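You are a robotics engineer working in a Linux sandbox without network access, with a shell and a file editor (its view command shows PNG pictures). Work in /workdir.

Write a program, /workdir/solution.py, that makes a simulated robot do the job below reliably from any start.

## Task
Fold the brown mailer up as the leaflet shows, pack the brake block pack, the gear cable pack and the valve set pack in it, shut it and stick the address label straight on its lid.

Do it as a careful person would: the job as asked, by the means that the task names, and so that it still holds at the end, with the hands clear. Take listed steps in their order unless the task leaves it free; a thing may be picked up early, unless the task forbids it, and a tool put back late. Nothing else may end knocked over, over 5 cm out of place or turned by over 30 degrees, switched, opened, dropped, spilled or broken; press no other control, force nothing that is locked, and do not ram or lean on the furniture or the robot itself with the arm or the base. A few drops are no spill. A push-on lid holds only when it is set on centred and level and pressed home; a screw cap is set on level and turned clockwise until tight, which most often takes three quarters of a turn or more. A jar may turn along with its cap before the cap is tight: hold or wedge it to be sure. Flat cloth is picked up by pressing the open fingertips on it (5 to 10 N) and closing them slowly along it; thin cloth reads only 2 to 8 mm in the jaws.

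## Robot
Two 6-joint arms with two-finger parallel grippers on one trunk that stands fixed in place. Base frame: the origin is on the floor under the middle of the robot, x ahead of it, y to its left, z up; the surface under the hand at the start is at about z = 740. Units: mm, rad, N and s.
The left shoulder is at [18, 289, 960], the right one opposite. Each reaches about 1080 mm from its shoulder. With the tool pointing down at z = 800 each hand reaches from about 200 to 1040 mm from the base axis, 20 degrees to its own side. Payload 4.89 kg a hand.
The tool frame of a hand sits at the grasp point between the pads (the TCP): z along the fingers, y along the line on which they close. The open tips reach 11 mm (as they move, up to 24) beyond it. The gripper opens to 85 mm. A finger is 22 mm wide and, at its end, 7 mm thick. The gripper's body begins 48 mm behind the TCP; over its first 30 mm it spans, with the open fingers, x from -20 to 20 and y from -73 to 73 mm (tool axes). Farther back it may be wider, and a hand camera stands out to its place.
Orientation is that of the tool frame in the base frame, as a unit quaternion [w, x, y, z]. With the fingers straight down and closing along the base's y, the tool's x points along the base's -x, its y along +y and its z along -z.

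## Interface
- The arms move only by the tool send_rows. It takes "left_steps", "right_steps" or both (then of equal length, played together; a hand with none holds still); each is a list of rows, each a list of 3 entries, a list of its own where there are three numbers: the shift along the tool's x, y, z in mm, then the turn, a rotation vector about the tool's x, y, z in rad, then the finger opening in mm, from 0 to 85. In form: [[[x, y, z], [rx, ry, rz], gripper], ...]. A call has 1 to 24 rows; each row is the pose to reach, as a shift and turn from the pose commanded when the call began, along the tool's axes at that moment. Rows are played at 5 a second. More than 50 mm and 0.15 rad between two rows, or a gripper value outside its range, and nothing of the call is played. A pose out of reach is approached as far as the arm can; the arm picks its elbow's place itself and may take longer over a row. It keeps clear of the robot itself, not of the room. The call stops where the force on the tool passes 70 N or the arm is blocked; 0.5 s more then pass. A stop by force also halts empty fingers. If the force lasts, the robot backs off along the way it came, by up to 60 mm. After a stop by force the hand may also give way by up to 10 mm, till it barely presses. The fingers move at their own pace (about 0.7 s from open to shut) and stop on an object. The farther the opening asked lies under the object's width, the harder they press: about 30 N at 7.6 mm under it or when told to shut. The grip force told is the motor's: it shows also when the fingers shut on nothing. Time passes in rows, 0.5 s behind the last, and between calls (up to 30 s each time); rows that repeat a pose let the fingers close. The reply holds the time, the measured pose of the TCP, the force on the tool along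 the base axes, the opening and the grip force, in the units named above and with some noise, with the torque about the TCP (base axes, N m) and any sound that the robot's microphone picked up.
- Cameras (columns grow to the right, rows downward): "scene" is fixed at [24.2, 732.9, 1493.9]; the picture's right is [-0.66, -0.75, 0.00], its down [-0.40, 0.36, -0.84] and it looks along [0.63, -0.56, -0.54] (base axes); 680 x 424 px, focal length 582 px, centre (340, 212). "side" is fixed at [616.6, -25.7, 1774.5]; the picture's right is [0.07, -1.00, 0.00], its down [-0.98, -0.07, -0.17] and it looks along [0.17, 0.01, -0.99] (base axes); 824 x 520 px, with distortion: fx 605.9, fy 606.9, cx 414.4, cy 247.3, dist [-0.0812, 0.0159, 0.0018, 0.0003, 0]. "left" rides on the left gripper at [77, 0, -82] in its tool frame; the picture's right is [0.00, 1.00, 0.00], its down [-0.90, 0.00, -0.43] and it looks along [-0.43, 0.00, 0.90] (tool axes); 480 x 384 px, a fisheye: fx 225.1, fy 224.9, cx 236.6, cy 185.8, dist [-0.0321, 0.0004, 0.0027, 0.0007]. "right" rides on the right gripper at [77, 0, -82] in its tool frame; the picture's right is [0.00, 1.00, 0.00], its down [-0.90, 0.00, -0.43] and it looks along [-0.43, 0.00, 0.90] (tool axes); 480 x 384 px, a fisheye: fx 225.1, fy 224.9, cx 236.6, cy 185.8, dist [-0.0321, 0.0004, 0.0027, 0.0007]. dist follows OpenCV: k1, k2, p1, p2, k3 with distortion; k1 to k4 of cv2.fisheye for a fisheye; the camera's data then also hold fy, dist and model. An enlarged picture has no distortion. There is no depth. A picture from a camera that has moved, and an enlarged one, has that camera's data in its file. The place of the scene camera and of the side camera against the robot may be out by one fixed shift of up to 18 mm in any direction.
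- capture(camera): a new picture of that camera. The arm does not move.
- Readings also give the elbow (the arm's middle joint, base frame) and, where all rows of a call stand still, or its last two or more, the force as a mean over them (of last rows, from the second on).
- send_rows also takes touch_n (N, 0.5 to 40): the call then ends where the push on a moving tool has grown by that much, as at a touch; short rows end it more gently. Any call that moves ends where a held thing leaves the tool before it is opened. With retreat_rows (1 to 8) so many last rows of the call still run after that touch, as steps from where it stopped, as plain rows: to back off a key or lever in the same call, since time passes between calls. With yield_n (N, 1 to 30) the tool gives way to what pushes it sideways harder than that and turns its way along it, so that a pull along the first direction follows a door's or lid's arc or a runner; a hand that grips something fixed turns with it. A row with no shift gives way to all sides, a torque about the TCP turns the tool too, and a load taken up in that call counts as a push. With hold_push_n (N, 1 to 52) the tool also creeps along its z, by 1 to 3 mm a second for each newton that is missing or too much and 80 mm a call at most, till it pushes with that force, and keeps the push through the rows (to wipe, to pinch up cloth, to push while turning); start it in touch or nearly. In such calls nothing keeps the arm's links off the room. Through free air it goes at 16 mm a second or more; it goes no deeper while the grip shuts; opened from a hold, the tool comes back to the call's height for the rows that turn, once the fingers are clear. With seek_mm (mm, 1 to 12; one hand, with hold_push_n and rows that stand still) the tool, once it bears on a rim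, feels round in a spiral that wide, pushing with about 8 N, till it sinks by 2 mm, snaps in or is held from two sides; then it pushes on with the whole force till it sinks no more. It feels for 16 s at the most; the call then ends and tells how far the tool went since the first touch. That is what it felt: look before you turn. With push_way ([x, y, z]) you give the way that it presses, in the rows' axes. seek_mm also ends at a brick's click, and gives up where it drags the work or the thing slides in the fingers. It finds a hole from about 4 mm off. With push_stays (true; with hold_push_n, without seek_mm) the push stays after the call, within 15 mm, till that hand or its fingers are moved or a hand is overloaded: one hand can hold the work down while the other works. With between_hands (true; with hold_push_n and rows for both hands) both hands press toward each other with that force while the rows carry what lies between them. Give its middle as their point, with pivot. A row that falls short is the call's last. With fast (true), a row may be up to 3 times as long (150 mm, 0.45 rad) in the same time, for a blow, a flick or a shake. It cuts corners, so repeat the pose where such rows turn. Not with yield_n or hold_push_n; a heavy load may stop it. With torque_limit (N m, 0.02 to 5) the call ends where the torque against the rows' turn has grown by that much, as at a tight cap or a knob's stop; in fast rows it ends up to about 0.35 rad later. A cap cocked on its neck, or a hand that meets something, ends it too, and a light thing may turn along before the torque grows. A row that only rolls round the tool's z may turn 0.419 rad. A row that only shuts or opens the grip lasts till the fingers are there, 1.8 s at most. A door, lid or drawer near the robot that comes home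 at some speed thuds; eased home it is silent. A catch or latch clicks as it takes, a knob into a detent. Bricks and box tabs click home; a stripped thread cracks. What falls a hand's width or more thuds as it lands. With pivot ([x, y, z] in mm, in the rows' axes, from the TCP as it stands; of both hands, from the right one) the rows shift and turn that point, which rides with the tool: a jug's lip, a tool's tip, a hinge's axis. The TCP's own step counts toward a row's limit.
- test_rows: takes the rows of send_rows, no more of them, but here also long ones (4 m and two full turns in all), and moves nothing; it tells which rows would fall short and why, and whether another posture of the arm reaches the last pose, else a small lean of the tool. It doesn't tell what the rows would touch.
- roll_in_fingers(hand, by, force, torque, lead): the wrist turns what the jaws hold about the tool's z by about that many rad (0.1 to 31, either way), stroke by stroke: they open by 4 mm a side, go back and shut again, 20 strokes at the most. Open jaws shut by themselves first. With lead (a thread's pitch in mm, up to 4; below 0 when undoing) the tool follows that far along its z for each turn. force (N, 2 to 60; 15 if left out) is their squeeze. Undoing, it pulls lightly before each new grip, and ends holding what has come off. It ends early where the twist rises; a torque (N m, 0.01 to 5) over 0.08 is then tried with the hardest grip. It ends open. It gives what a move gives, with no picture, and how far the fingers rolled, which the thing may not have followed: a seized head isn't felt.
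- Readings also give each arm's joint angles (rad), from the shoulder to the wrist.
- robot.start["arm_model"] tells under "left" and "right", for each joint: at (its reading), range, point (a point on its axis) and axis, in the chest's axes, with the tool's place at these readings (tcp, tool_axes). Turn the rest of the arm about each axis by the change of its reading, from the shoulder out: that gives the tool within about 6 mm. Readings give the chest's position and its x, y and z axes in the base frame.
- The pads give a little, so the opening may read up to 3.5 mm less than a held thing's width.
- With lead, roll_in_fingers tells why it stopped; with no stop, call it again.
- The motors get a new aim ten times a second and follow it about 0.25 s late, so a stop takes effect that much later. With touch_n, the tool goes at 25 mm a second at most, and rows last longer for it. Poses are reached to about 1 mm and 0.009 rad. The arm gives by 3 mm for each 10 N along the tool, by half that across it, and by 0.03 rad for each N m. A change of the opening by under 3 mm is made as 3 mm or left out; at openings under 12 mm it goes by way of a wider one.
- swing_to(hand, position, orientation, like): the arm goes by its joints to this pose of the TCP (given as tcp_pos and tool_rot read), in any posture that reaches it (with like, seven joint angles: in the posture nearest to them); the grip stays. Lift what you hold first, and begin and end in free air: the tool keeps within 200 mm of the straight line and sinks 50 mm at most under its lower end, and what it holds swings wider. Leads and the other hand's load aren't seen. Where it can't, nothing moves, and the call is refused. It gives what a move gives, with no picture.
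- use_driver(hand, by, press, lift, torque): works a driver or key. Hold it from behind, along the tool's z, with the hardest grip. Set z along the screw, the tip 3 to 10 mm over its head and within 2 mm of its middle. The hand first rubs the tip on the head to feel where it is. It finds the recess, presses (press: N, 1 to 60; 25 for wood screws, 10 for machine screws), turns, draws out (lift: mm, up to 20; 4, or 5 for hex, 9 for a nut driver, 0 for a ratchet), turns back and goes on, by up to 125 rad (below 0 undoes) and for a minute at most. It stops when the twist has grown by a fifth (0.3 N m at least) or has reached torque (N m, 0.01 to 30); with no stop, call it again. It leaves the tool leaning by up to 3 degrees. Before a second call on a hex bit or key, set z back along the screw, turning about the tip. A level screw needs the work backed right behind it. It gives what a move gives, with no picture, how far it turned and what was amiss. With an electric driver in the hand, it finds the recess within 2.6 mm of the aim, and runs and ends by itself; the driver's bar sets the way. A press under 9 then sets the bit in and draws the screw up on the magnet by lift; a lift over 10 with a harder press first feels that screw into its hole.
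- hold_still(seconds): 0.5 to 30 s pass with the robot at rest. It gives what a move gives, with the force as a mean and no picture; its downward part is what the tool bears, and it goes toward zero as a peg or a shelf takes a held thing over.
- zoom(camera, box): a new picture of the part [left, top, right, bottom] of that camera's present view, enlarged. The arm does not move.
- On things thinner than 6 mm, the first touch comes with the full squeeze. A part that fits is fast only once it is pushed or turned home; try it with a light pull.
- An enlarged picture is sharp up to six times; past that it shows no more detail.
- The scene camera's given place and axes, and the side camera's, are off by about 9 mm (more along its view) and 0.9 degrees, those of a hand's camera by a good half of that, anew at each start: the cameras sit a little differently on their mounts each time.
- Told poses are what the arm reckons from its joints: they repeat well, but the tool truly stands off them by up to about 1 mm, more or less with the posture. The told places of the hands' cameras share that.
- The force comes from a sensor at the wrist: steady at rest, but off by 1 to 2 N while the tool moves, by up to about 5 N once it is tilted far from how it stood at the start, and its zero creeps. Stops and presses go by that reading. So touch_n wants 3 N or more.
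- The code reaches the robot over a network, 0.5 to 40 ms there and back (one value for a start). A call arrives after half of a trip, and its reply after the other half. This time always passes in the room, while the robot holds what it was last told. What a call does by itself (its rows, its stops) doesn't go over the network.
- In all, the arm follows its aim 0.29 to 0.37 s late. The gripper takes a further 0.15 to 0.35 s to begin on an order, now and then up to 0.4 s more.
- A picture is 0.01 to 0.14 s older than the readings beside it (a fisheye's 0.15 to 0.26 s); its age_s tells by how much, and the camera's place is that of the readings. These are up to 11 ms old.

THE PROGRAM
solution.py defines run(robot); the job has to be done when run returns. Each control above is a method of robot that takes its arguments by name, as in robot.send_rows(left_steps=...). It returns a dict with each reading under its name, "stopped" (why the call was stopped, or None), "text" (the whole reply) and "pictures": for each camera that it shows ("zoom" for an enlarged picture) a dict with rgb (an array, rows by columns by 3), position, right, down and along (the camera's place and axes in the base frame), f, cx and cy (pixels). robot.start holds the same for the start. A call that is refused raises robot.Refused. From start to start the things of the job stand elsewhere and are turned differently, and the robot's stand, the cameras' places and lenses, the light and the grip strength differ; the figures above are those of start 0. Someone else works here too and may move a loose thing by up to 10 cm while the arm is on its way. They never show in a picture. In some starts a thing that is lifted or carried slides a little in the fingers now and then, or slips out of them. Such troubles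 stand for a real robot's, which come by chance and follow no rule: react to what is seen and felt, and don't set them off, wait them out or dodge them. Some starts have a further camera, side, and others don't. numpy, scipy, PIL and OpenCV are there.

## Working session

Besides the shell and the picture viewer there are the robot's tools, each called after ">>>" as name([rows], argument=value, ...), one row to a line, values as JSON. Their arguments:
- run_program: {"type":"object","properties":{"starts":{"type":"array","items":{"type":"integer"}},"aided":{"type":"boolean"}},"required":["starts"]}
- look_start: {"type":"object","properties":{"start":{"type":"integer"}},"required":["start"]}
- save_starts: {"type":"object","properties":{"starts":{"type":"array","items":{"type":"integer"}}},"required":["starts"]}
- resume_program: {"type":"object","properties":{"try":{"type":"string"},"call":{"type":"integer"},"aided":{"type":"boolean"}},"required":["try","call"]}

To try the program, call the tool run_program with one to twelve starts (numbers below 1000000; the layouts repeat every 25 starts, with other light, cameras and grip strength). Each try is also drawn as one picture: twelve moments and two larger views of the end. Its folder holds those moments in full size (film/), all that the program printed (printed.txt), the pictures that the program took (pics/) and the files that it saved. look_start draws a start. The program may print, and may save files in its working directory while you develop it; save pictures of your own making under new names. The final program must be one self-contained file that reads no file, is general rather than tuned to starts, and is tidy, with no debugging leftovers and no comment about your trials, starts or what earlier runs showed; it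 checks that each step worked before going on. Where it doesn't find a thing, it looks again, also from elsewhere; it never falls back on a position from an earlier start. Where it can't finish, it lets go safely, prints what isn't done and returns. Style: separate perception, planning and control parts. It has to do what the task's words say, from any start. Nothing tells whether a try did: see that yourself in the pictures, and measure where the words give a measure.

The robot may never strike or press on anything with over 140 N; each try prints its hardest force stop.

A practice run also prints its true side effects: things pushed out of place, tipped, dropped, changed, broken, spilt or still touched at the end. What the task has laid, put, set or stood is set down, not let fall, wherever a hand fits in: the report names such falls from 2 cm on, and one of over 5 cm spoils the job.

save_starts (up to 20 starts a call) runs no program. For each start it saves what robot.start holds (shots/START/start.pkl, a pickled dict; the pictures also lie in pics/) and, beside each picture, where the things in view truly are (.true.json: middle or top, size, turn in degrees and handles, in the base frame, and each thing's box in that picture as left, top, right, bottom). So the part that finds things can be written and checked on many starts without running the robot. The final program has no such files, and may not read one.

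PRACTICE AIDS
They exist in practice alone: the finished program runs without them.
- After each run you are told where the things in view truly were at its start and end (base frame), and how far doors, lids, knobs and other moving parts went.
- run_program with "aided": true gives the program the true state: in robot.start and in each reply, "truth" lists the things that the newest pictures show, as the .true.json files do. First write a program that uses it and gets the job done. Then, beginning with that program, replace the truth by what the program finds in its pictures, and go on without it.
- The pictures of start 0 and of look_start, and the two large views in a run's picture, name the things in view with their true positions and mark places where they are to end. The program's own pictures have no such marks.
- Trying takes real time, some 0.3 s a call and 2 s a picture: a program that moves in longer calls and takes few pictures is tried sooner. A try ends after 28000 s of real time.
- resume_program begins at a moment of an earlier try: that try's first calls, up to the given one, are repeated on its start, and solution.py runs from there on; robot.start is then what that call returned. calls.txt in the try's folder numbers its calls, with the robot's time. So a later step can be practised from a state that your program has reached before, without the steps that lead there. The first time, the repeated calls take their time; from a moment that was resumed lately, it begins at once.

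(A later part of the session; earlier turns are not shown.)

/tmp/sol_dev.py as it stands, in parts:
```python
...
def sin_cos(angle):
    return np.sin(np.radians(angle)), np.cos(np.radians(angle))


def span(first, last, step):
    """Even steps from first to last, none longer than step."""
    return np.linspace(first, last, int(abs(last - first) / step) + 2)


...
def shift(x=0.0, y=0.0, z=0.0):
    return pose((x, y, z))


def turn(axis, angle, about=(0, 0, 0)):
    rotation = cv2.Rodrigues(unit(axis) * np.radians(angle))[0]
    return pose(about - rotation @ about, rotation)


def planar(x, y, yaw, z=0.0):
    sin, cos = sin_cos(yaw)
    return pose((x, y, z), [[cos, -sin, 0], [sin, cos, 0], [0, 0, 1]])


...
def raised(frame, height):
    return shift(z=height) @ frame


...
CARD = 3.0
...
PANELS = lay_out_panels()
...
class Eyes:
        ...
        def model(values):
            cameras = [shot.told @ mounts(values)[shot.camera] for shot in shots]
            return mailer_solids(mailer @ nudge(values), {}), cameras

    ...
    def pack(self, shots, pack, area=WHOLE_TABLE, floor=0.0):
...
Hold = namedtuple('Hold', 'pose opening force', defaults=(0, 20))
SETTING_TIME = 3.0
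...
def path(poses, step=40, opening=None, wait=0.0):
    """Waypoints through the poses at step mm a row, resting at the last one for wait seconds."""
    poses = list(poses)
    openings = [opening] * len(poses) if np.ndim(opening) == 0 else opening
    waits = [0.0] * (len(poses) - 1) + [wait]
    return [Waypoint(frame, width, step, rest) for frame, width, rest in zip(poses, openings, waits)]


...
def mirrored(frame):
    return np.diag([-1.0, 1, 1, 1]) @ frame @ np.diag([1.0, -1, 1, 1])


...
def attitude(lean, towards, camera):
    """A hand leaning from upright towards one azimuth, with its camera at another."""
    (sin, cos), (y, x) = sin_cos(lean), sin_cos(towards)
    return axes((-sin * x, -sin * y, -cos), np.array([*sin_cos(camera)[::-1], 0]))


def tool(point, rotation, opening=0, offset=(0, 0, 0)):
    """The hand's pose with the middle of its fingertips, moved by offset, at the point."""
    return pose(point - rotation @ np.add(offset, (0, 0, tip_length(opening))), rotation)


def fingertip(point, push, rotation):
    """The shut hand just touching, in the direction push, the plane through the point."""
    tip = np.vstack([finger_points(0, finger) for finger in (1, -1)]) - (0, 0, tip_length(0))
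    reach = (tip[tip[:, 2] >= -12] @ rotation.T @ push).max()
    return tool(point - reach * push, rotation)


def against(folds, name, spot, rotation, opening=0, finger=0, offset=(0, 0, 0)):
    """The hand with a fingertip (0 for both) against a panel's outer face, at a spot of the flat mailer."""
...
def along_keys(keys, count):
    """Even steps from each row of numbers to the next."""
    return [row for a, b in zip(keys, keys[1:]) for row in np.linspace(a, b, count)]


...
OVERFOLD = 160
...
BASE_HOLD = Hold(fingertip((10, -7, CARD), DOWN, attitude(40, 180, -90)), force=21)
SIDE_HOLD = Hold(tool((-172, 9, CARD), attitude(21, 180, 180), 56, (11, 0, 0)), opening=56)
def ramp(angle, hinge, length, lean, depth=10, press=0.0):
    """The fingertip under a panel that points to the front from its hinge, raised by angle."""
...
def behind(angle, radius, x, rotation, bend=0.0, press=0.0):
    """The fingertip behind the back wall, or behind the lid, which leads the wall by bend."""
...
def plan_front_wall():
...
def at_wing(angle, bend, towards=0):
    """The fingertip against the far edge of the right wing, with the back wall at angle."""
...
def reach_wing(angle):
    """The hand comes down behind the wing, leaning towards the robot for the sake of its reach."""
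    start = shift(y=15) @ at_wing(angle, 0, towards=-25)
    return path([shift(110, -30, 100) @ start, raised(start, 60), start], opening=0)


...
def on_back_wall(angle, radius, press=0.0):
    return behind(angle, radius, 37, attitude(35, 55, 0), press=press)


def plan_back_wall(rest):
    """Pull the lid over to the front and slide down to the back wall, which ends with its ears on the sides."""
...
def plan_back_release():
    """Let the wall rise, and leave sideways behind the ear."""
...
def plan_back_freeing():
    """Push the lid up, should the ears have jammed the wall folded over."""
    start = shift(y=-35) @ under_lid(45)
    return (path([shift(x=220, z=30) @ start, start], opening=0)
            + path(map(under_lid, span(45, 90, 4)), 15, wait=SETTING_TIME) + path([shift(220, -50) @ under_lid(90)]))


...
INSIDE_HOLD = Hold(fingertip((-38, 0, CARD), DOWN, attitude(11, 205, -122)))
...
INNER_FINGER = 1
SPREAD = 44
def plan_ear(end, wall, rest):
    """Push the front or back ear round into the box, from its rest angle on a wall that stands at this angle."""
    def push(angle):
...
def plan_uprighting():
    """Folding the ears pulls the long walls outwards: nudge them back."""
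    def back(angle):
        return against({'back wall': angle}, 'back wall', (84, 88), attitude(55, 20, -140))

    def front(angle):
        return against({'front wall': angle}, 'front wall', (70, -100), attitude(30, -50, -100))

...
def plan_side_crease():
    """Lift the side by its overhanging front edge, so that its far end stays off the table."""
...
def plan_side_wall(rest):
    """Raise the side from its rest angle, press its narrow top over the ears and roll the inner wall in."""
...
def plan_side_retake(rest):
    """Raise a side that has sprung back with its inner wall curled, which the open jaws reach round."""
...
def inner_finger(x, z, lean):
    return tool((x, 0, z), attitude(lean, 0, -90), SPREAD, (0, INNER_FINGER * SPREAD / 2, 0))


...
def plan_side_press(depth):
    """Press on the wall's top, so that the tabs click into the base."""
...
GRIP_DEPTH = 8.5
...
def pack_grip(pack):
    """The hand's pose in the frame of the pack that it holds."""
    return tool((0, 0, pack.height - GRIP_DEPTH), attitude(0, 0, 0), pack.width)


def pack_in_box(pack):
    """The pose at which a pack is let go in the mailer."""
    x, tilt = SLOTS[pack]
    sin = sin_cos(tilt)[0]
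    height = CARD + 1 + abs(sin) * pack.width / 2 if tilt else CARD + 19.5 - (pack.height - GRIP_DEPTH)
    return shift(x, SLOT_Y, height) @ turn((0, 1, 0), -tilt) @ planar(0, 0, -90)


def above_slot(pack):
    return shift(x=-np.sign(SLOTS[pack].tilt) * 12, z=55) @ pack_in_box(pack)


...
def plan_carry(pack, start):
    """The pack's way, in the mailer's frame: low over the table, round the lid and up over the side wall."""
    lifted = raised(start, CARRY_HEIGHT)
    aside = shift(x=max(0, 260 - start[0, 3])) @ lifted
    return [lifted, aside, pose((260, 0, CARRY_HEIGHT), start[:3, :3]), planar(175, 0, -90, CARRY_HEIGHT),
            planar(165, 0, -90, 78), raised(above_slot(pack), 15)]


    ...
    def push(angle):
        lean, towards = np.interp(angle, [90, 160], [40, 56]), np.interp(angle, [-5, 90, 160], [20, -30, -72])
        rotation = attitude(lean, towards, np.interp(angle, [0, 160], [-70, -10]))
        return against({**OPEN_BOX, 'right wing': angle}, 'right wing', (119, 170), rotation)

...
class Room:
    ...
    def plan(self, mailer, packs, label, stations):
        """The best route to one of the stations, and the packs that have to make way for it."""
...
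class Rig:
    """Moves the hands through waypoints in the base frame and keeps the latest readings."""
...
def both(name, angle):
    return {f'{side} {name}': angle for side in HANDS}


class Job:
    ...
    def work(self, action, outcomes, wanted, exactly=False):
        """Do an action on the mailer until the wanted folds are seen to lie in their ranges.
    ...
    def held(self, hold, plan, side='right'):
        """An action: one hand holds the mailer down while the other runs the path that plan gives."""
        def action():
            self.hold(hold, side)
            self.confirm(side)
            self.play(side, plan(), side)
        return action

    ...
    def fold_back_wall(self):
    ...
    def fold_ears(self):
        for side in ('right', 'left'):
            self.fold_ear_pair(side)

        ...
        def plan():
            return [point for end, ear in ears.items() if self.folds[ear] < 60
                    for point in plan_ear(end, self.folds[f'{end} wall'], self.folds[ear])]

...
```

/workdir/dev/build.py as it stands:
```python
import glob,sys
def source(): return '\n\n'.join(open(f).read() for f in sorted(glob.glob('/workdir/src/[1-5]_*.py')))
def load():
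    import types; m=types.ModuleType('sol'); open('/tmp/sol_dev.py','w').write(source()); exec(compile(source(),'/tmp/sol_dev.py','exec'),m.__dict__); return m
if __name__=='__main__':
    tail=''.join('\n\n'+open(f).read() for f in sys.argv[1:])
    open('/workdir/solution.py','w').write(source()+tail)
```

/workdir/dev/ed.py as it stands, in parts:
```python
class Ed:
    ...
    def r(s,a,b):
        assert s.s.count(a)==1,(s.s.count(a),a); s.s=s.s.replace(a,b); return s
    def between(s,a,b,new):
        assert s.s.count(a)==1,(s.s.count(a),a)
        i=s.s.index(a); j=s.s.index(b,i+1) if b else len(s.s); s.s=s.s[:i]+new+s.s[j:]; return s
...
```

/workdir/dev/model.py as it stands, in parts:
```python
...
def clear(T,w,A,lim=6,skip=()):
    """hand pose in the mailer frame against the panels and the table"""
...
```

```bash
cd /workdir; sed -n 80,140p dev/model.py | cut -c1-220; cat dev/dry.py | cut -c1-200 | head -70
```

```text
def clear(T,w,A,lim=6,skip=()):
    """hand pose in the mailer frame against the panels and the table"""
    P,N=cloud(w); P=apply(T,P); out={}
    for n,Fm in frames(A).items():
        Q=apply(inv(Fm),P); poly=PAN[n][3]
        k=(np.abs(Q[:,2]-1.5)<lim+1.5)&(Q[:,:2]>poly.min(0)-lim).all(1)&(Q[:,:2]<poly.max(0)+lim).all(1)
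        if k.any():
            d=pdist(Q[k],poly)
            for part in set(N[k][d<lim]):
                if (part,n) not in skip: out[str(part)+'/'+n]=round(float(d[N[k]==part].min()),1)
    for part in set(N[P[:,2]<lim]):
        if part not in('pad','finger'): out[str(part)+'/table']=round(float(P[N==part,2].min()),1)
    return out
def hands_gap(Ta,wa,Tb,wb):
    return float(cKDTree(apply(Ta,cloud(wa)[0])).query(apply(Tb,cloud(wb)[0][::2]))[0].min())
def segpts(S):
    return np.vstack([np.c_[np.linspace(a,b,12),np.full(12,r)] for a,b,r in S])
def arms_gap(arms,qs,ws):
    S=[segpts(arm_segs(a,q)) for a,q in zip(arms,qs)]; Ts=[a.fk(q) for a,q in zip(arms,qs)]
    d=(np.linalg.norm(S[0][:,None,:3]-S[1][None,:,:3],axis=2)-S[0][:,3:]-S[1][:,3]).min()
    for i in(0,1): d=min(d,(cKDTree(apply(Ts[i],cloud(ws[i])[0][::3])).query(S[1-i][:,:3])[0]-S[1-i][:,3]).min())
    return float(min(d,hands_gap(Ts[0],ws[0],Ts[1],ws[1])))
def solve(arm,T,q=None):
    q=arm.at if q is None else q; A=arm.fk(q); d,a=gap(A,T); ok=True
    for t in np.linspace(0,1,int(max(d/80,a/.3))+2)[1:]: q,ok=arm.ik(blend(A,T,t),q)
    return q,ok
def draw(A,hands=(),az=20,el=30,scale=1.3,size=(520,440),ctr=(0,20,80),extra=()):
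    obj=[(apply(Fm,prism(PAN[n][3],0,3)),(110,160,205)) for n,Fm in frames(A).items()]
    for i,(T,w) in enumerate(hands): obj+=[(apply(T,V),((190,130,110),(110,120,200))[i%2]) for n,V in hand_parts(w)]
    obj+=list(extra)
    f=np.array([-np.sin(rad(az))*np.cos(rad(el)),np.cos(rad(az))*np.cos(rad(el)),-np.sin(rad(el))]); r=unit(np.cross(f,[0,0,1])); d=np.cross(f,r)
    W,Hh=size; im=np.full((Hh,W,3),255,np.uint8); zb=np.full((Hh,W),1e9); yy,xx=np.mgrid[0:Hh,0:W]
    for V,col in obj:
        Q=(V-ctr)@np.c_[r,d,f]*scale+[W/2,Hh/2,0]; h=ConvexHull(Q)
        for t,e in zip(h.simplices,h.equations):
            if e[2]>-1e-3: continue
            m=np.zeros((Hh,W),np.uint8); cv2.fillConvexPoly(m,np.round(Q[t,:2]).astype(np.int32),1); k=np.nonzero(m)
            z=-(e[3]+e[0]*k[1]+e[1]*k[0])/e[2]; z=np.clip(z,Q[t,2].min(),Q[t,2].max()); u=z<zb[k]; k=(k[0][u],k[1][u]); zb[k]=z[u]
            im[k]=np.array(col)*(0.55+0.45*abs(e[:3]@unit([.35,.6,.7])))
    return im
def sheet(ims,name,cols=3):
    ims=list(ims)
    while len(ims)%cols: ims.append(255+0*ims[0])
    cv2.imwrite('/workdir/pics/'+name+'.png',np.vstack([np.hstack(ims[i:i+cols]) for i in range(0,len(ims),cols)]))
_st=pickle.load(open('/workdir/shots/0/start.pkl','rb')); ARMS=[Arm(_st,h) for h in H]
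def check(M,steps,lim=5,name=None,az=30,el=25,q0=None,every=1,pick=None,scale=1.1):
    """steps: (tag,L,wl,R,wr,angles), poses in the mailer frame"""
    q=q0 or [None,None]; ims=[]
    for i,(tag,L,wl,R,wr,A) in enumerate(steps):
        o=[]; Ts=(L,R); ws=(wl,wr)
        for k in(0,1):
            if Ts[k] is None: continue
            q[k],ok=solve(ARMS[k],M@Ts[k],q[k]); m=ARMS[k].margin(q[k])
            o.append('LR'[k]+('' if ok else ' NOIK')+' m%.2f(j%d) w%.2f'%(m.min(),m.argmin()+1,q[k][4])+' '+str(clear(Ts[k],ws[k],A,lim)).replace("'",''))
        if L is not None and R is not None: o.append('gap %.0f'%arms_gap(ARMS,q,ws))
        if i%every==0: print(tag,' | '.join(o))
        if name and (pick is None or i in pick): ims.append(draw(A,[(T,w) for T,w in zip(Ts,ws) if T is not None],az=az,el=el,scale=scale,size=(440,380)))
    if name: sheet(ims,name)
    return q
def tp(p,z,x,off=(0,0,24)):
    R=axes(z,x); return pose(np.array(p,float)-R@np.array(off,float),R)
"""Kinematic dry run with scripted eyes: reach, hand-hand, hand-thing clearances."""
import sys,json,time,pickle,inspect; sys.path.insert(0,'/workdir/dev')
import build,numpy as np,model; S=build.load()
from scipy.spatial import cKDTree
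from scipy.spatial.transform import Rotation as Rot
L=json.load(open('/workdir/dev/layouts.json'))
class Robot:
    class Refused(Exception): pass
    def __init__(s,i):
        s.start=pickle.load(open(f'/workdir/shots/{i}/start.pkl','rb')); s.r=dict(s.start); s.r['text']='heard: click'
        s.arm={h:S.Arm(s.start,h) for h in S.HANDS}; s.q={h:np.array(s.start[h+'_joint angles'])[S.Arm.MOVING] for h in S.HANDS}
        s.T={h:S.Rig(s).measured(h) for h in S.HANDS}; s.w={h:85 for h in S.HANDS}; s.log=[]; s.calls=0; s.rows=0
    def hold_still(s,seconds): s.calls+=1; return s.r
    def send_rows(s,**k):
        s.calls+=1; T0=dict(s.T); n=len(k.get('left_steps') or k['right_steps']); s.rows+=n+2.5; assert n<=24
        tag='/'.join([f.function for f in inspect.stack(0)[3:] if f.filename.startswith('/tmp/sol') and f.function not in('run','play','action','<lambda>','work')][:2])
        for j in range(n):
            sp={}
            for h in S.HANDS:
                sp[h]=0
                if h+'_steps' in k:
                    p,r,w=k[h+'_steps'][j]; T=T0[h]@S.pose(p,Rot.from_rotvec(r).as_matrix()); d,a=S.apart(s.T[h],T); assert d<=50 and a<=8.59,(d,a,tag)
                    s.T[h],s.w[h],sp[h]=T,w,d; q=s.arm[h].solve(T,s.q[h]); assert q is not None,tag; s.q[h]=q
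            s.log.append([tag,dict(s.T),dict(s.w),sp,s.job.mailer,dict(s.job.folds),None,{p:f for p,f in s.job.packs.items() if p is not s.job.carried},dict(s.q)])
        s.r=dict(s.r)
        for h in S.HANDS:
            x,y,z,w=Rot.from_matrix(s.T[h][:3,:3]).as_quat(); s.r[h+'_tool_rot']=[w,x,y,z]; s.r[h+'_tcp_pos']=s.T[h][:3,3]
            s.r[h+'_joint angles']=np.insert(s.q[h],2,0); s.r[h+'_grip_width']=s.w[h]
        return s.r
def dry(i,full=True):
    l=L[str(i)]; e=min((590,640,690),key=lambda v:abs(v-l['edge'][1])); P=lambda v,z=740:S.planar(v[0],v[1],v[3],z)
    rb=Robot(i); job=rb.job=S.Job(rb); g=job.rig; lab=P(l['address label'],800); npic=[0]
    def who(): return [f.function for f in inspect.stack(0)[2:4]][0]
    def feel(h,T,force=4):
        w=who(); p=S.apply(T,(0,0,24))
        if w=='feel_edge':
            a=g.aim[h]
            if p[0]-a[0,3]>50: g.move({h:S.path([S.shift(x=e-11-a[0,3])@a],8)}); return True
            if p[0]>e-11: return True
        hit=w in('hold','shove'); g.move({h:S.path([S.raised(T,5*hit)],8)}); return hit
    ck=g.check
    def check(rows):
        try: ck(rows)
        except S.Trouble as x:
            h='left' if 'left' in str(x) else 'right'; q=g.joints(h)
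            for n,(T,w) in enumerate(rows[h]):
                q2=g.arms[h].solve(T,q)
                if q2 is None: break
                q=q2
            print('   ',x,[f.function for f in inspect.stack(0)[2:6]],n,len(rows[h]),S.apply(S.inverse(job.mailer)@T,(0,0,24)).round(),T[:3,3].round(),np.round(q,2).tolist()); raise
    g.check=check
    g.feel=feel; g.bear_down=lambda *a:None; job.holds=lambda p:True; job.is_in=lambda p:True
    g.width=lambda h:3 if who()=='slide' else g.opening[h]
    def shots(c=S.HANDS): npic[0]+=len(c); return []
    job.shots=shots; E=job.eyes; E.shot=lambda *a:None
    E.flat_mailer=lambda s:P(l['brown mailer']); E.calibrate=lambda s,m:m; E.label_on_stand=lambda s,a=None:lab; E.label_near=lambda s,f,*a:f
    E.pack=lambda s,p,*a:job.packs.get(p,P(l[p.name]))
    def mailer(s,near,G,loose):
        for r in rb.log:
            if r[6] is None and len(G)>1: r[6]=G[0]
        return near,G[0]
    E.mailer=mailer; t=time.time(); out=''
    for n,f in job.steps():
        try: f()
        except S.Trouble as x: out=f'FAILED {n}: {x}'; break
    sh=sum(r[0].startswith('shove') for r in rb.log)
    print(i,out,'calls',rb.calls,'time',round(rb.rows*.2),'pics',npic[0],'shove rows',sh,'y',job.station[1,3].round() if job.station is not None else '',round(time.time()-t))
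    W={}
    def note(k,v,lim):
        if v<lim: W[k]=min(W.get(k,99),round(float(v)))
```

```bash
cd /workdir; cat > dev/t13.py <<'E'
import sys; sys.path.insert(0,'/workdir/dev')
import build,numpy as np,model; S=build.load()
def A(F): return {k.replace('wing','lid wing').replace('tuck','tuck flap'):v for k,v in F.items()}
def rows(W,start=None,w=0):
    start=S.HOME if start is None else start
    return S.Rig.rows(S.Rig,start,w,[p._replace(wait=0,step=max(p.step,12)) for p in W])
def chk(name,W,F,only=('lid','tuck','back wall'),lim=12,start=None,w=0):
    out={}
    for i,(T,w) in enumerate(rows(W,start,w)):
        for k,v in model.clear(T,w,A(F),lim).items():
            if any(o in k.split('/')[1] for o in only) and v<out.get(k,(99,))[0]: out[k]=(v,i)
    print(name,' '.join(f'{k}={v[0]:.0f}@{v[1]}' for k,v in sorted(out.items(),key=lambda kv:kv[1])[:6]))
if __name__=='__main__':
  for lid in (-15,0):
    F={'front wall':90,'back wall':90,'lid':lid}; print('lid',lid)
    chk('inside hold',S.path([S.raised(S.INSIDE_HOLD.pose,z) for z in(130,70,0)]),F,start=S.mirrored(S.HOME))
    chk('back ear',S.plan_ear('back',90,-25),F); chk('front ear',S.plan_ear('front',90,-41),F)
    chk('upr',S.plan_uprighting(),F); chk('crease',S.plan_side_crease(),F); chk('side',S.plan_side_wall(30),F); chk('press',S.plan_side_press(7),F,start=S.inner_finger(72,75,0))
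    for p in S.PACKS:
        G=S.pack_grip(p); chk(p.name,S.path([f@G for f in S.plan_carry(p,S.planar(300,100,-90))[2:]+[S.above_slot(p),S.pack_in_box(p)]],opening=p.width)+S.path([S.above_slot(p)@G,S.tool((0,-10,130),S.attitude(0,0,-90))]),F)
    chk('slide',S.path([S.raised(S.FRONT_PINCH,150),S.FRONT_PINCH],opening=44),F)
E
export OMP_NUM_THREADS=1; python3 dev/t13.py
```

```text
lid -15
inside hold 
back ear knuckle/right lid wing=6@21 pad/back wall=11@39
front ear 
upr pad/back wall=-1@12 finger/back wall=1@12 knuckle/right lid wing=5@12 pad/right lid wing=11@12 palm/right lid wing=11@12 pad/lid=12@12
crease 
side 
press 
brake block pack box/lid=7@16
gear cable pack box/lid=7@15
valve set pack box/lid=10@16
slide 
lid 0
inside hold box/tuck flap=6@7 box/lid=6@8
back ear knuckle/right lid wing=-0@26 pad/back wall=11@39
front ear box/right lid wing=-1@37
upr pad/back wall=-1@12 finger/back wall=1@12 knuckle/right lid wing=9@12
crease 
side box/right lid wing=-2@49 box/lid=-2@51 box/tuck flap=-2@52
press box/tuck flap=-2@0 box/lid=-2@4 box/right lid wing=4@4
brake block pack box/tuck flap=-2@13 box/lid=-2@15 body/tuck flap=8@13 body/lid=8@15
gear cable pack box/tuck flap=-2@12 box/lid=-2@14 body/tuck flap=8@12 body/lid=8@14
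valve set pack box/tuck flap=-2@13 box/lid=-2@15 body/tuck flap=8@13 body/lid=8@16
slide 
```

```bash
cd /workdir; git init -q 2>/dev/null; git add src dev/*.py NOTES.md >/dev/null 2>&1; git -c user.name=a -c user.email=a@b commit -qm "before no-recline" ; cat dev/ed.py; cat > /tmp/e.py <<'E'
import sys; sys.path.insert(0,'/workdir/dev')
from ed import Ed
with Ed(3) as e:
    e.r("EARS_DOWN = 140\n","")
    e.between("def plan_front_wall():","def at_wing(",'''def plan_front_wall():
    """Fold the wall over. Its ears may wedge it there, so the fingertip then sweeps it up from inside."""
    def under(angle, press=0.0):
        return ramp(angle, (38, -54, CARD / 2), 58.8, np.interp(angle, [45, 120], [45, 15]), press=press)

    def inside(y, z):
        return tool((55, y, z), attitude(12, 90, -90))

    start = shift(y=-22) @ under(-8)
    return (path([raised(start, 130), raised(start, 60)], opening=0) + path([start, under(-8)], 15)
            + path([*map(under, span(-8, OVERFOLD, 5)), under(OVERFOLD, 8)], 8, wait=1.5 * SETTING_TIME)
            + path([*map(under, span(155, 75, 10)), shift(y=-15, z=50) @ under(75), inside(22, 90)])
            + path([inside(22, 12), inside(-22, 14)], 15) + path([inside(-10, 110)]))


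''')
    e.between("def plan_back_wall(rest):","def plan_back_release():",'''def plan_back_wall(rest):
    """Pull the lid over to the front, slide down to the back wall and press that over."""
    def slide(part):
        rotation = attitude(20 + 15 * part, 55 * part, 0)
        return behind(124 + 16 * part, 133 - 85 * part, 97 - 60 * min(1, 1.5 * part), rotation, 10 * (1 - part))

    low = rest - 8
    press = along_keys(((140, 48, 0), (157, 47, 7)), 10)
    return (reach_wing(low) + path([at_wing(a, min(10, a - low)) for a in span(low, 124, 4)[1:]], 14)
            + path(map(slide, np.linspace(0, 1, 14)), 10)
            + path([on_back_wall(*key) for key in press], wait=1.5 * SETTING_TIME) + plan_back_release())


''')
    e.between("def plan_back_freeing():","# ---- The ears",'''def plan_back_freeing(wall):
    """Push the lid up by its end, should the ears have wedged the back wall folded over at this angle."""
    def under(slope):
        sin, cos = sin_cos(wall)
        return ramp(slope, (25, 54 + 58.8 * cos, CARD / 2 + 58.8 * sin), 157.5, min(45, 85 - slope), depth=14)

    low = max(180 - wall, 35) - 12
    start = shift(y=-30) @ under(low)
    return (path([shift(x=200, z=60) @ start, shift(x=120) @ start, start], opening=0)
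            + path(map(under, span(low, 75, 4)), 15, wait=SETTING_TIME) + path([shift(200, -50) @ under(75)]))


''')
    e.r("INSIDE_HOLD = Hold(fingertip((-38, 0, CARD)","INSIDE_HOLD = Hold(fingertip((-38, -7, CARD)")
    e.r("SPREAD = 44\n",'''SPREAD = 44
OFF_LID = 8


def side_attitude(lean):
    """A hand that closes across a side wall: it leans outwards, and to the front to keep off the lid."""
    return turn((1, 0, 0), OFF_LID)[:3, :3] @ attitude(lean, 0, -90)
''')
    e.r('"""Folding the ears pulls the long walls outwards: nudge them back."""','''"""Folding the ears pulls the long walls outwards, which lifts the ears in the way of the side's top.

    They are nudged back to just short of upright, as the inner wall has to pass between them.
    """''')
    e.r("path([back(94)], 5, wait=0.4) + path([back(80), shift(x=60) @ back(80)], 20)","path([back(88)], 5, wait=0.4) + path([back(78), shift(x=60) @ back(78)], 20)")
    e.r("path([front(94)], 5","path([front(87)], 5")
    e.r("rotation = attitude(np.interp(angle, [35, 90], [45, 25]), 0, -90)","rotation = side_attitude(np.interp(angle, [35, 90], [45, 25]))")
    e.r("rotation = attitude(np.interp(angle, [0, 60, 90], [25, 15, 11]), 0, -90)","rotation = side_attitude(np.interp(angle, [0, 60, 90], [25, 15, 11]))")
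    e.r('''path(map(roll, span(0, 90, 5)), 8)
            + path([inner_finger(68, 50, 10), inner_finger(67, 38, 8)], 2, wait=SETTING_TIME) + plan_inner_wall())''','''path(map(roll, span(0, 90, 5)), 8) + plan_inner_wall())''')
    e.between("def plan_side_retake(rest):","def plan_side_press(",'''def plan_side_retake(rest):
    """Raise a side that has sprung back curled: the open jaws reach round it, and shut on its top."""
    def outer_finger(opening, lean):
        return tool((96, 0, 48), side_attitude(lean), opening, (0, -INNER_FINGER * opening / 2, 0))

    outer = PANELS['right outer wall']
    poses = [turn(outer.axis, angle - 90, outer.hinge) @ outer_finger(66, 20) for angle in span(rest - 8, 90, 4)]
    keys = along_keys(((66, 20), (30, 20), (29, 10)), 10)
    start = poses[0] @ shift(z=-45)
    return (path([raised(start, 90), start], opening=66) + path(poses, 10)
            + path([outer_finger(*key) for key in keys], 5, [opening for opening, _ in keys]) + plan_inner_wall())


def plan_inner_wall():
    """Set the top's crease, push the inner wall down into the box, then out until its tabs find their slots."""
    def inner_finger(*keys):
        return [tool((x, 0, z), side_attitude(lean), SPREAD, (0, INNER_FINGER * SPREAD / 2, 0)) for x, z, lean in keys]

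    return (path(inner_finger((68, 50, 10), (67, 38, 8)), 2, SPREAD, wait=SETTING_TIME)
            + path(inner_finger((66, 30, 4), (66, 11, -5)), 4)
            + path(inner_finger((72, 13, -5), (92, 22, -5), (93, 23, -5), (94, 18, -5), (95, 9, -5)), 2, wait=0.4)
            + path(inner_finger((72, 12, -5), (72, 75, 0))))


''')
    e.r("return tool((87.5, 0, z), attitude(0, 0, -90))","return tool((87.5, 0, z), side_attitude(0))")
    e.r("pack.height - GRIP_DEPTH), attitude(0, 0, 0), pack.width)","pack.height - GRIP_DEPTH), attitude(OFF_LID + 2, 0, 0), pack.width)")
    e.r("CARD + 19.5 - (pack","CARD + 21 - (pack")
with Ed(5) as e:
    e.between("    def fold_back_wall(self):","    def fold_ears(self):",'''    def fold_back_wall(self):
        def from_rest(hold, plan):
            return self.held(hold, lambda: plan(self.folds['back wall']))

        self.work(from_rest(BASE_HOLD, plan_back_lift), [{'back wall': 41}], {'back wall': (34, 170)})
        self.work(from_rest(SIDE_HOLD, plan_back_wall),
                  [{'back wall': 90, 'lid': 0, **both('back ear', -30)}, {'back wall': 142}, {'back wall': 65}],
                  {'back wall': (82, 170)})
        self.work(from_rest(SIDE_HOLD, plan_back_freeing), [{'back wall': 90, 'lid': 0}], {'back wall': (76, 108)})

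''')
    e.r("path([tool((0, -10, 130), attitude(0, 0, -90))]))","path([tool((0, -10, 130), side_attitude(0))]))")
E
python3 /tmp/e.py; sed -i "s/for lid in (-15,0):/for bw,lid in ((90,2),(80,-3)):/; s/F={'front wall':90,'back wall':90,'lid':lid}/F={'front wall':90,'back wall':bw,'lid':lid}/; s/start=S.inner_finger(72,75,0)/start=S.plan_inner_wall()[-1].pose/; s/S.attitude(0,0,-90))\]),F)/S.side_attitude(0))]),F)/; s/chk('side',S.plan_side_wall(30),F);/chk('side',S.plan_side_wall(30),F); chk('retake',S.plan_side_retake(50),F);/" dev/t13.py;  python3 dev/t13.py
```

```text
class Ed:
    def __init__(s,n):
        import glob; s.p=glob.glob(f'/workdir/src/{n}_*.py')[0]; s.s=open(s.p).read()
    def r(s,a,b):
        assert s.s.count(a)==1,(s.s.count(a),a); s.s=s.s.replace(a,b); return s
    def between(s,a,b,new):
        assert s.s.count(a)==1,(s.s.count(a),a)
        i=s.s.index(a); j=s.s.index(b,i+1) if b else len(s.s); s.s=s.s[:i]+new+s.s[j:]; return s
    def __enter__(s): return s
    def __exit__(s,t,*a):
        if t is None: open(s.p,'w').write(s.s)
lid 2
inside hold box/tuck flap=8@6 box/lid=10@8
back ear knuckle/right lid wing=-0@26 pad/back wall=11@39
front ear box/right lid wing=-1@36
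upr pad/back wall=1@11 finger/back wall=4@11
crease 
side box/tuck flap=9@63 box/right lid wing=10@51 box/lid=10@62
retake box/tuck flap=9@60 box/right lid wing=10@48 box/lid=10@59
press box/tuck flap=9@0 box/lid=11@4
brake block pack box/tuck flap=7@13 box/lid=8@15
gear cable pack box/tuck flap=6@12 box/lid=8@14
valve set pack box/tuck flap=7@13 box/lid=8@15
slide 
lid -3
inside hold 
back ear knuckle/right lid wing=5@20
front ear 
upr pad/back wall=-2@11 finger/back wall=-1@11 knuckle/right lid wing=2@11 pad/right lid wing=7@11 palm/right lid wing=8@11 pad/lid=8@11
crease 
side 
retake 
press 
brake block pack 
gear cable pack 
valve set pack 
slide bash: git: command not found
```

```bash
cd /workdir; cp -r src /workdir/dev/src_w9a; cat > dev/t14.py <<'E'
from t13 import *
def worst(end,fn,angles,show=False):
    o={}
    for a in angles:
        for wall,lid in ((90,2),(82,-3)):
            F={'front wall':90,'back wall':90,'lid':lid,f'right {end} ear':a,'right back ear':a if end=='back' else 84}
            if end=='front': F['right front ear']=a
            else: F['right front ear']=-41
            T=S.against(F,f'right {end} ear',(125,76*(1 if end=='back' else -1)),S.attitude(*fn(a)))
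            F['back wall']=wall
            for k,v in model.clear(T,0,A(F),10).items():
                if k.split('/')[1]!=f'right {end} ear' or k.split('/')[0] not in('pad','finger'):
                    if v<o.get(k,(99,))[0]: o[k]=(v,a)
    return ' '.join(f'{k}={v[0]:.0f}@{v[1]}' for k,v in sorted(o.items(),key=lambda kv:kv[1])[:5])
I=np.interp
print(worst('back',lambda a:(I(a,[20,80],[45,40]),I(a,[-35,20,80,150],[30,5,-10,-55]),I(a,[0,80],[-125,-100])),range(-40,161,10)))
print(worst('back',lambda a:(I(a,[20,80],[48,44]),I(a,[-35,20,80,150],[30,2,-18,-55]),I(a,[0,80],[-125,-105])),range(-40,161,10)))
print(worst('back',lambda a:(I(a,[20,80],[50,44]),I(a,[-35,20,80,150],[25,0,-20,-55]),I(a,[0,80],[-115,-110])),range(-40,161,10)))
print(worst('front',lambda a:(I(a,[60,150],[24,36]),I(a,[-55,-20,110,160],[-35,0,0,20]),-100),range(-50,161,10)))
print(worst('front',lambda a:(I(a,[60,150],[24,36]),I(a,[-55,-20,110,160],[-35,0,0,10]),-100),range(-50,161,10)))
print(worst('front',lambda a:(I(a,[60,150],[24,36]),I(a,[-55,-20,110,160],[-35,0,-5,8]),-95),range(-50,161,10)))
E
cd dev; python3 t14.py
```

```text
knuckle/right lid wing=-1@60
knuckle/right lid wing=7@60
knuckle/right lid wing=9@60 knuckle/right back ear=10@-40
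box/right lid wing=-1@160 knuckle/right front ear=9@-20 pad/right back ear=9@110 knuckle/right back ear=10@150
knuckle/right front ear=8@160 knuckle/front wall=8@160 box/right lid wing=9@150 pad/right back ear=9@110
knuckle/right front ear=7@160 knuckle/front wall=8@160
```

```bash
cd /workdir; cat > /tmp/e.py <<'E'
import sys; sys.path.insert(0,'/workdir/dev')
from ed import Ed
with Ed(3) as e:
    e.between("    def push(angle):\n        if end == 'back':","        folds = {f'{end} wall'",'''    def push(angle):
        rotation = attitude(*(np.interp(angle, *table) for table in EAR_ATTITUDES[end]))
''')
    e.r("OFF_LID = 8\n",'''OFF_LID = 8
# The hand's lean, its way and the camera's place, each as a table over the ear's angle.
EAR_ATTITUDES = {
    'back': (([20, 80], [48, 44]), ([-35, 20, 80, 150], [30, 2, -18, -55]), ([0, 80], [-125, -105])),
    'front': (([60, 150], [24, 36]), ([-55, -20, 110, 160], [-35, 0, -5, 8]), ([0, 110], [-100, -95])),
}
''')
E
python3 /tmp/e.py; export OMP_NUM_THREADS=1; cd dev; (timeout 500 python3 -u dry.py 12 > /tmp/d1.txt 2>&1 &) ; timeout 500 python3 -u dry.py 21 | cut -c1-600; sleep 5; cut -c1-600 /tmp/d1.txt; cd ..; python3 dev/build.py dev/tail_shadow.py
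```

```text
21  calls 212 time 677 pics 82 shove rows 36 y 20.0 10
    {'stick_label:arms': 6}
12  calls 219 time 686 pics 86 shove rows 79 y 20.0 10
    {'stick_label:arms': 6}
```

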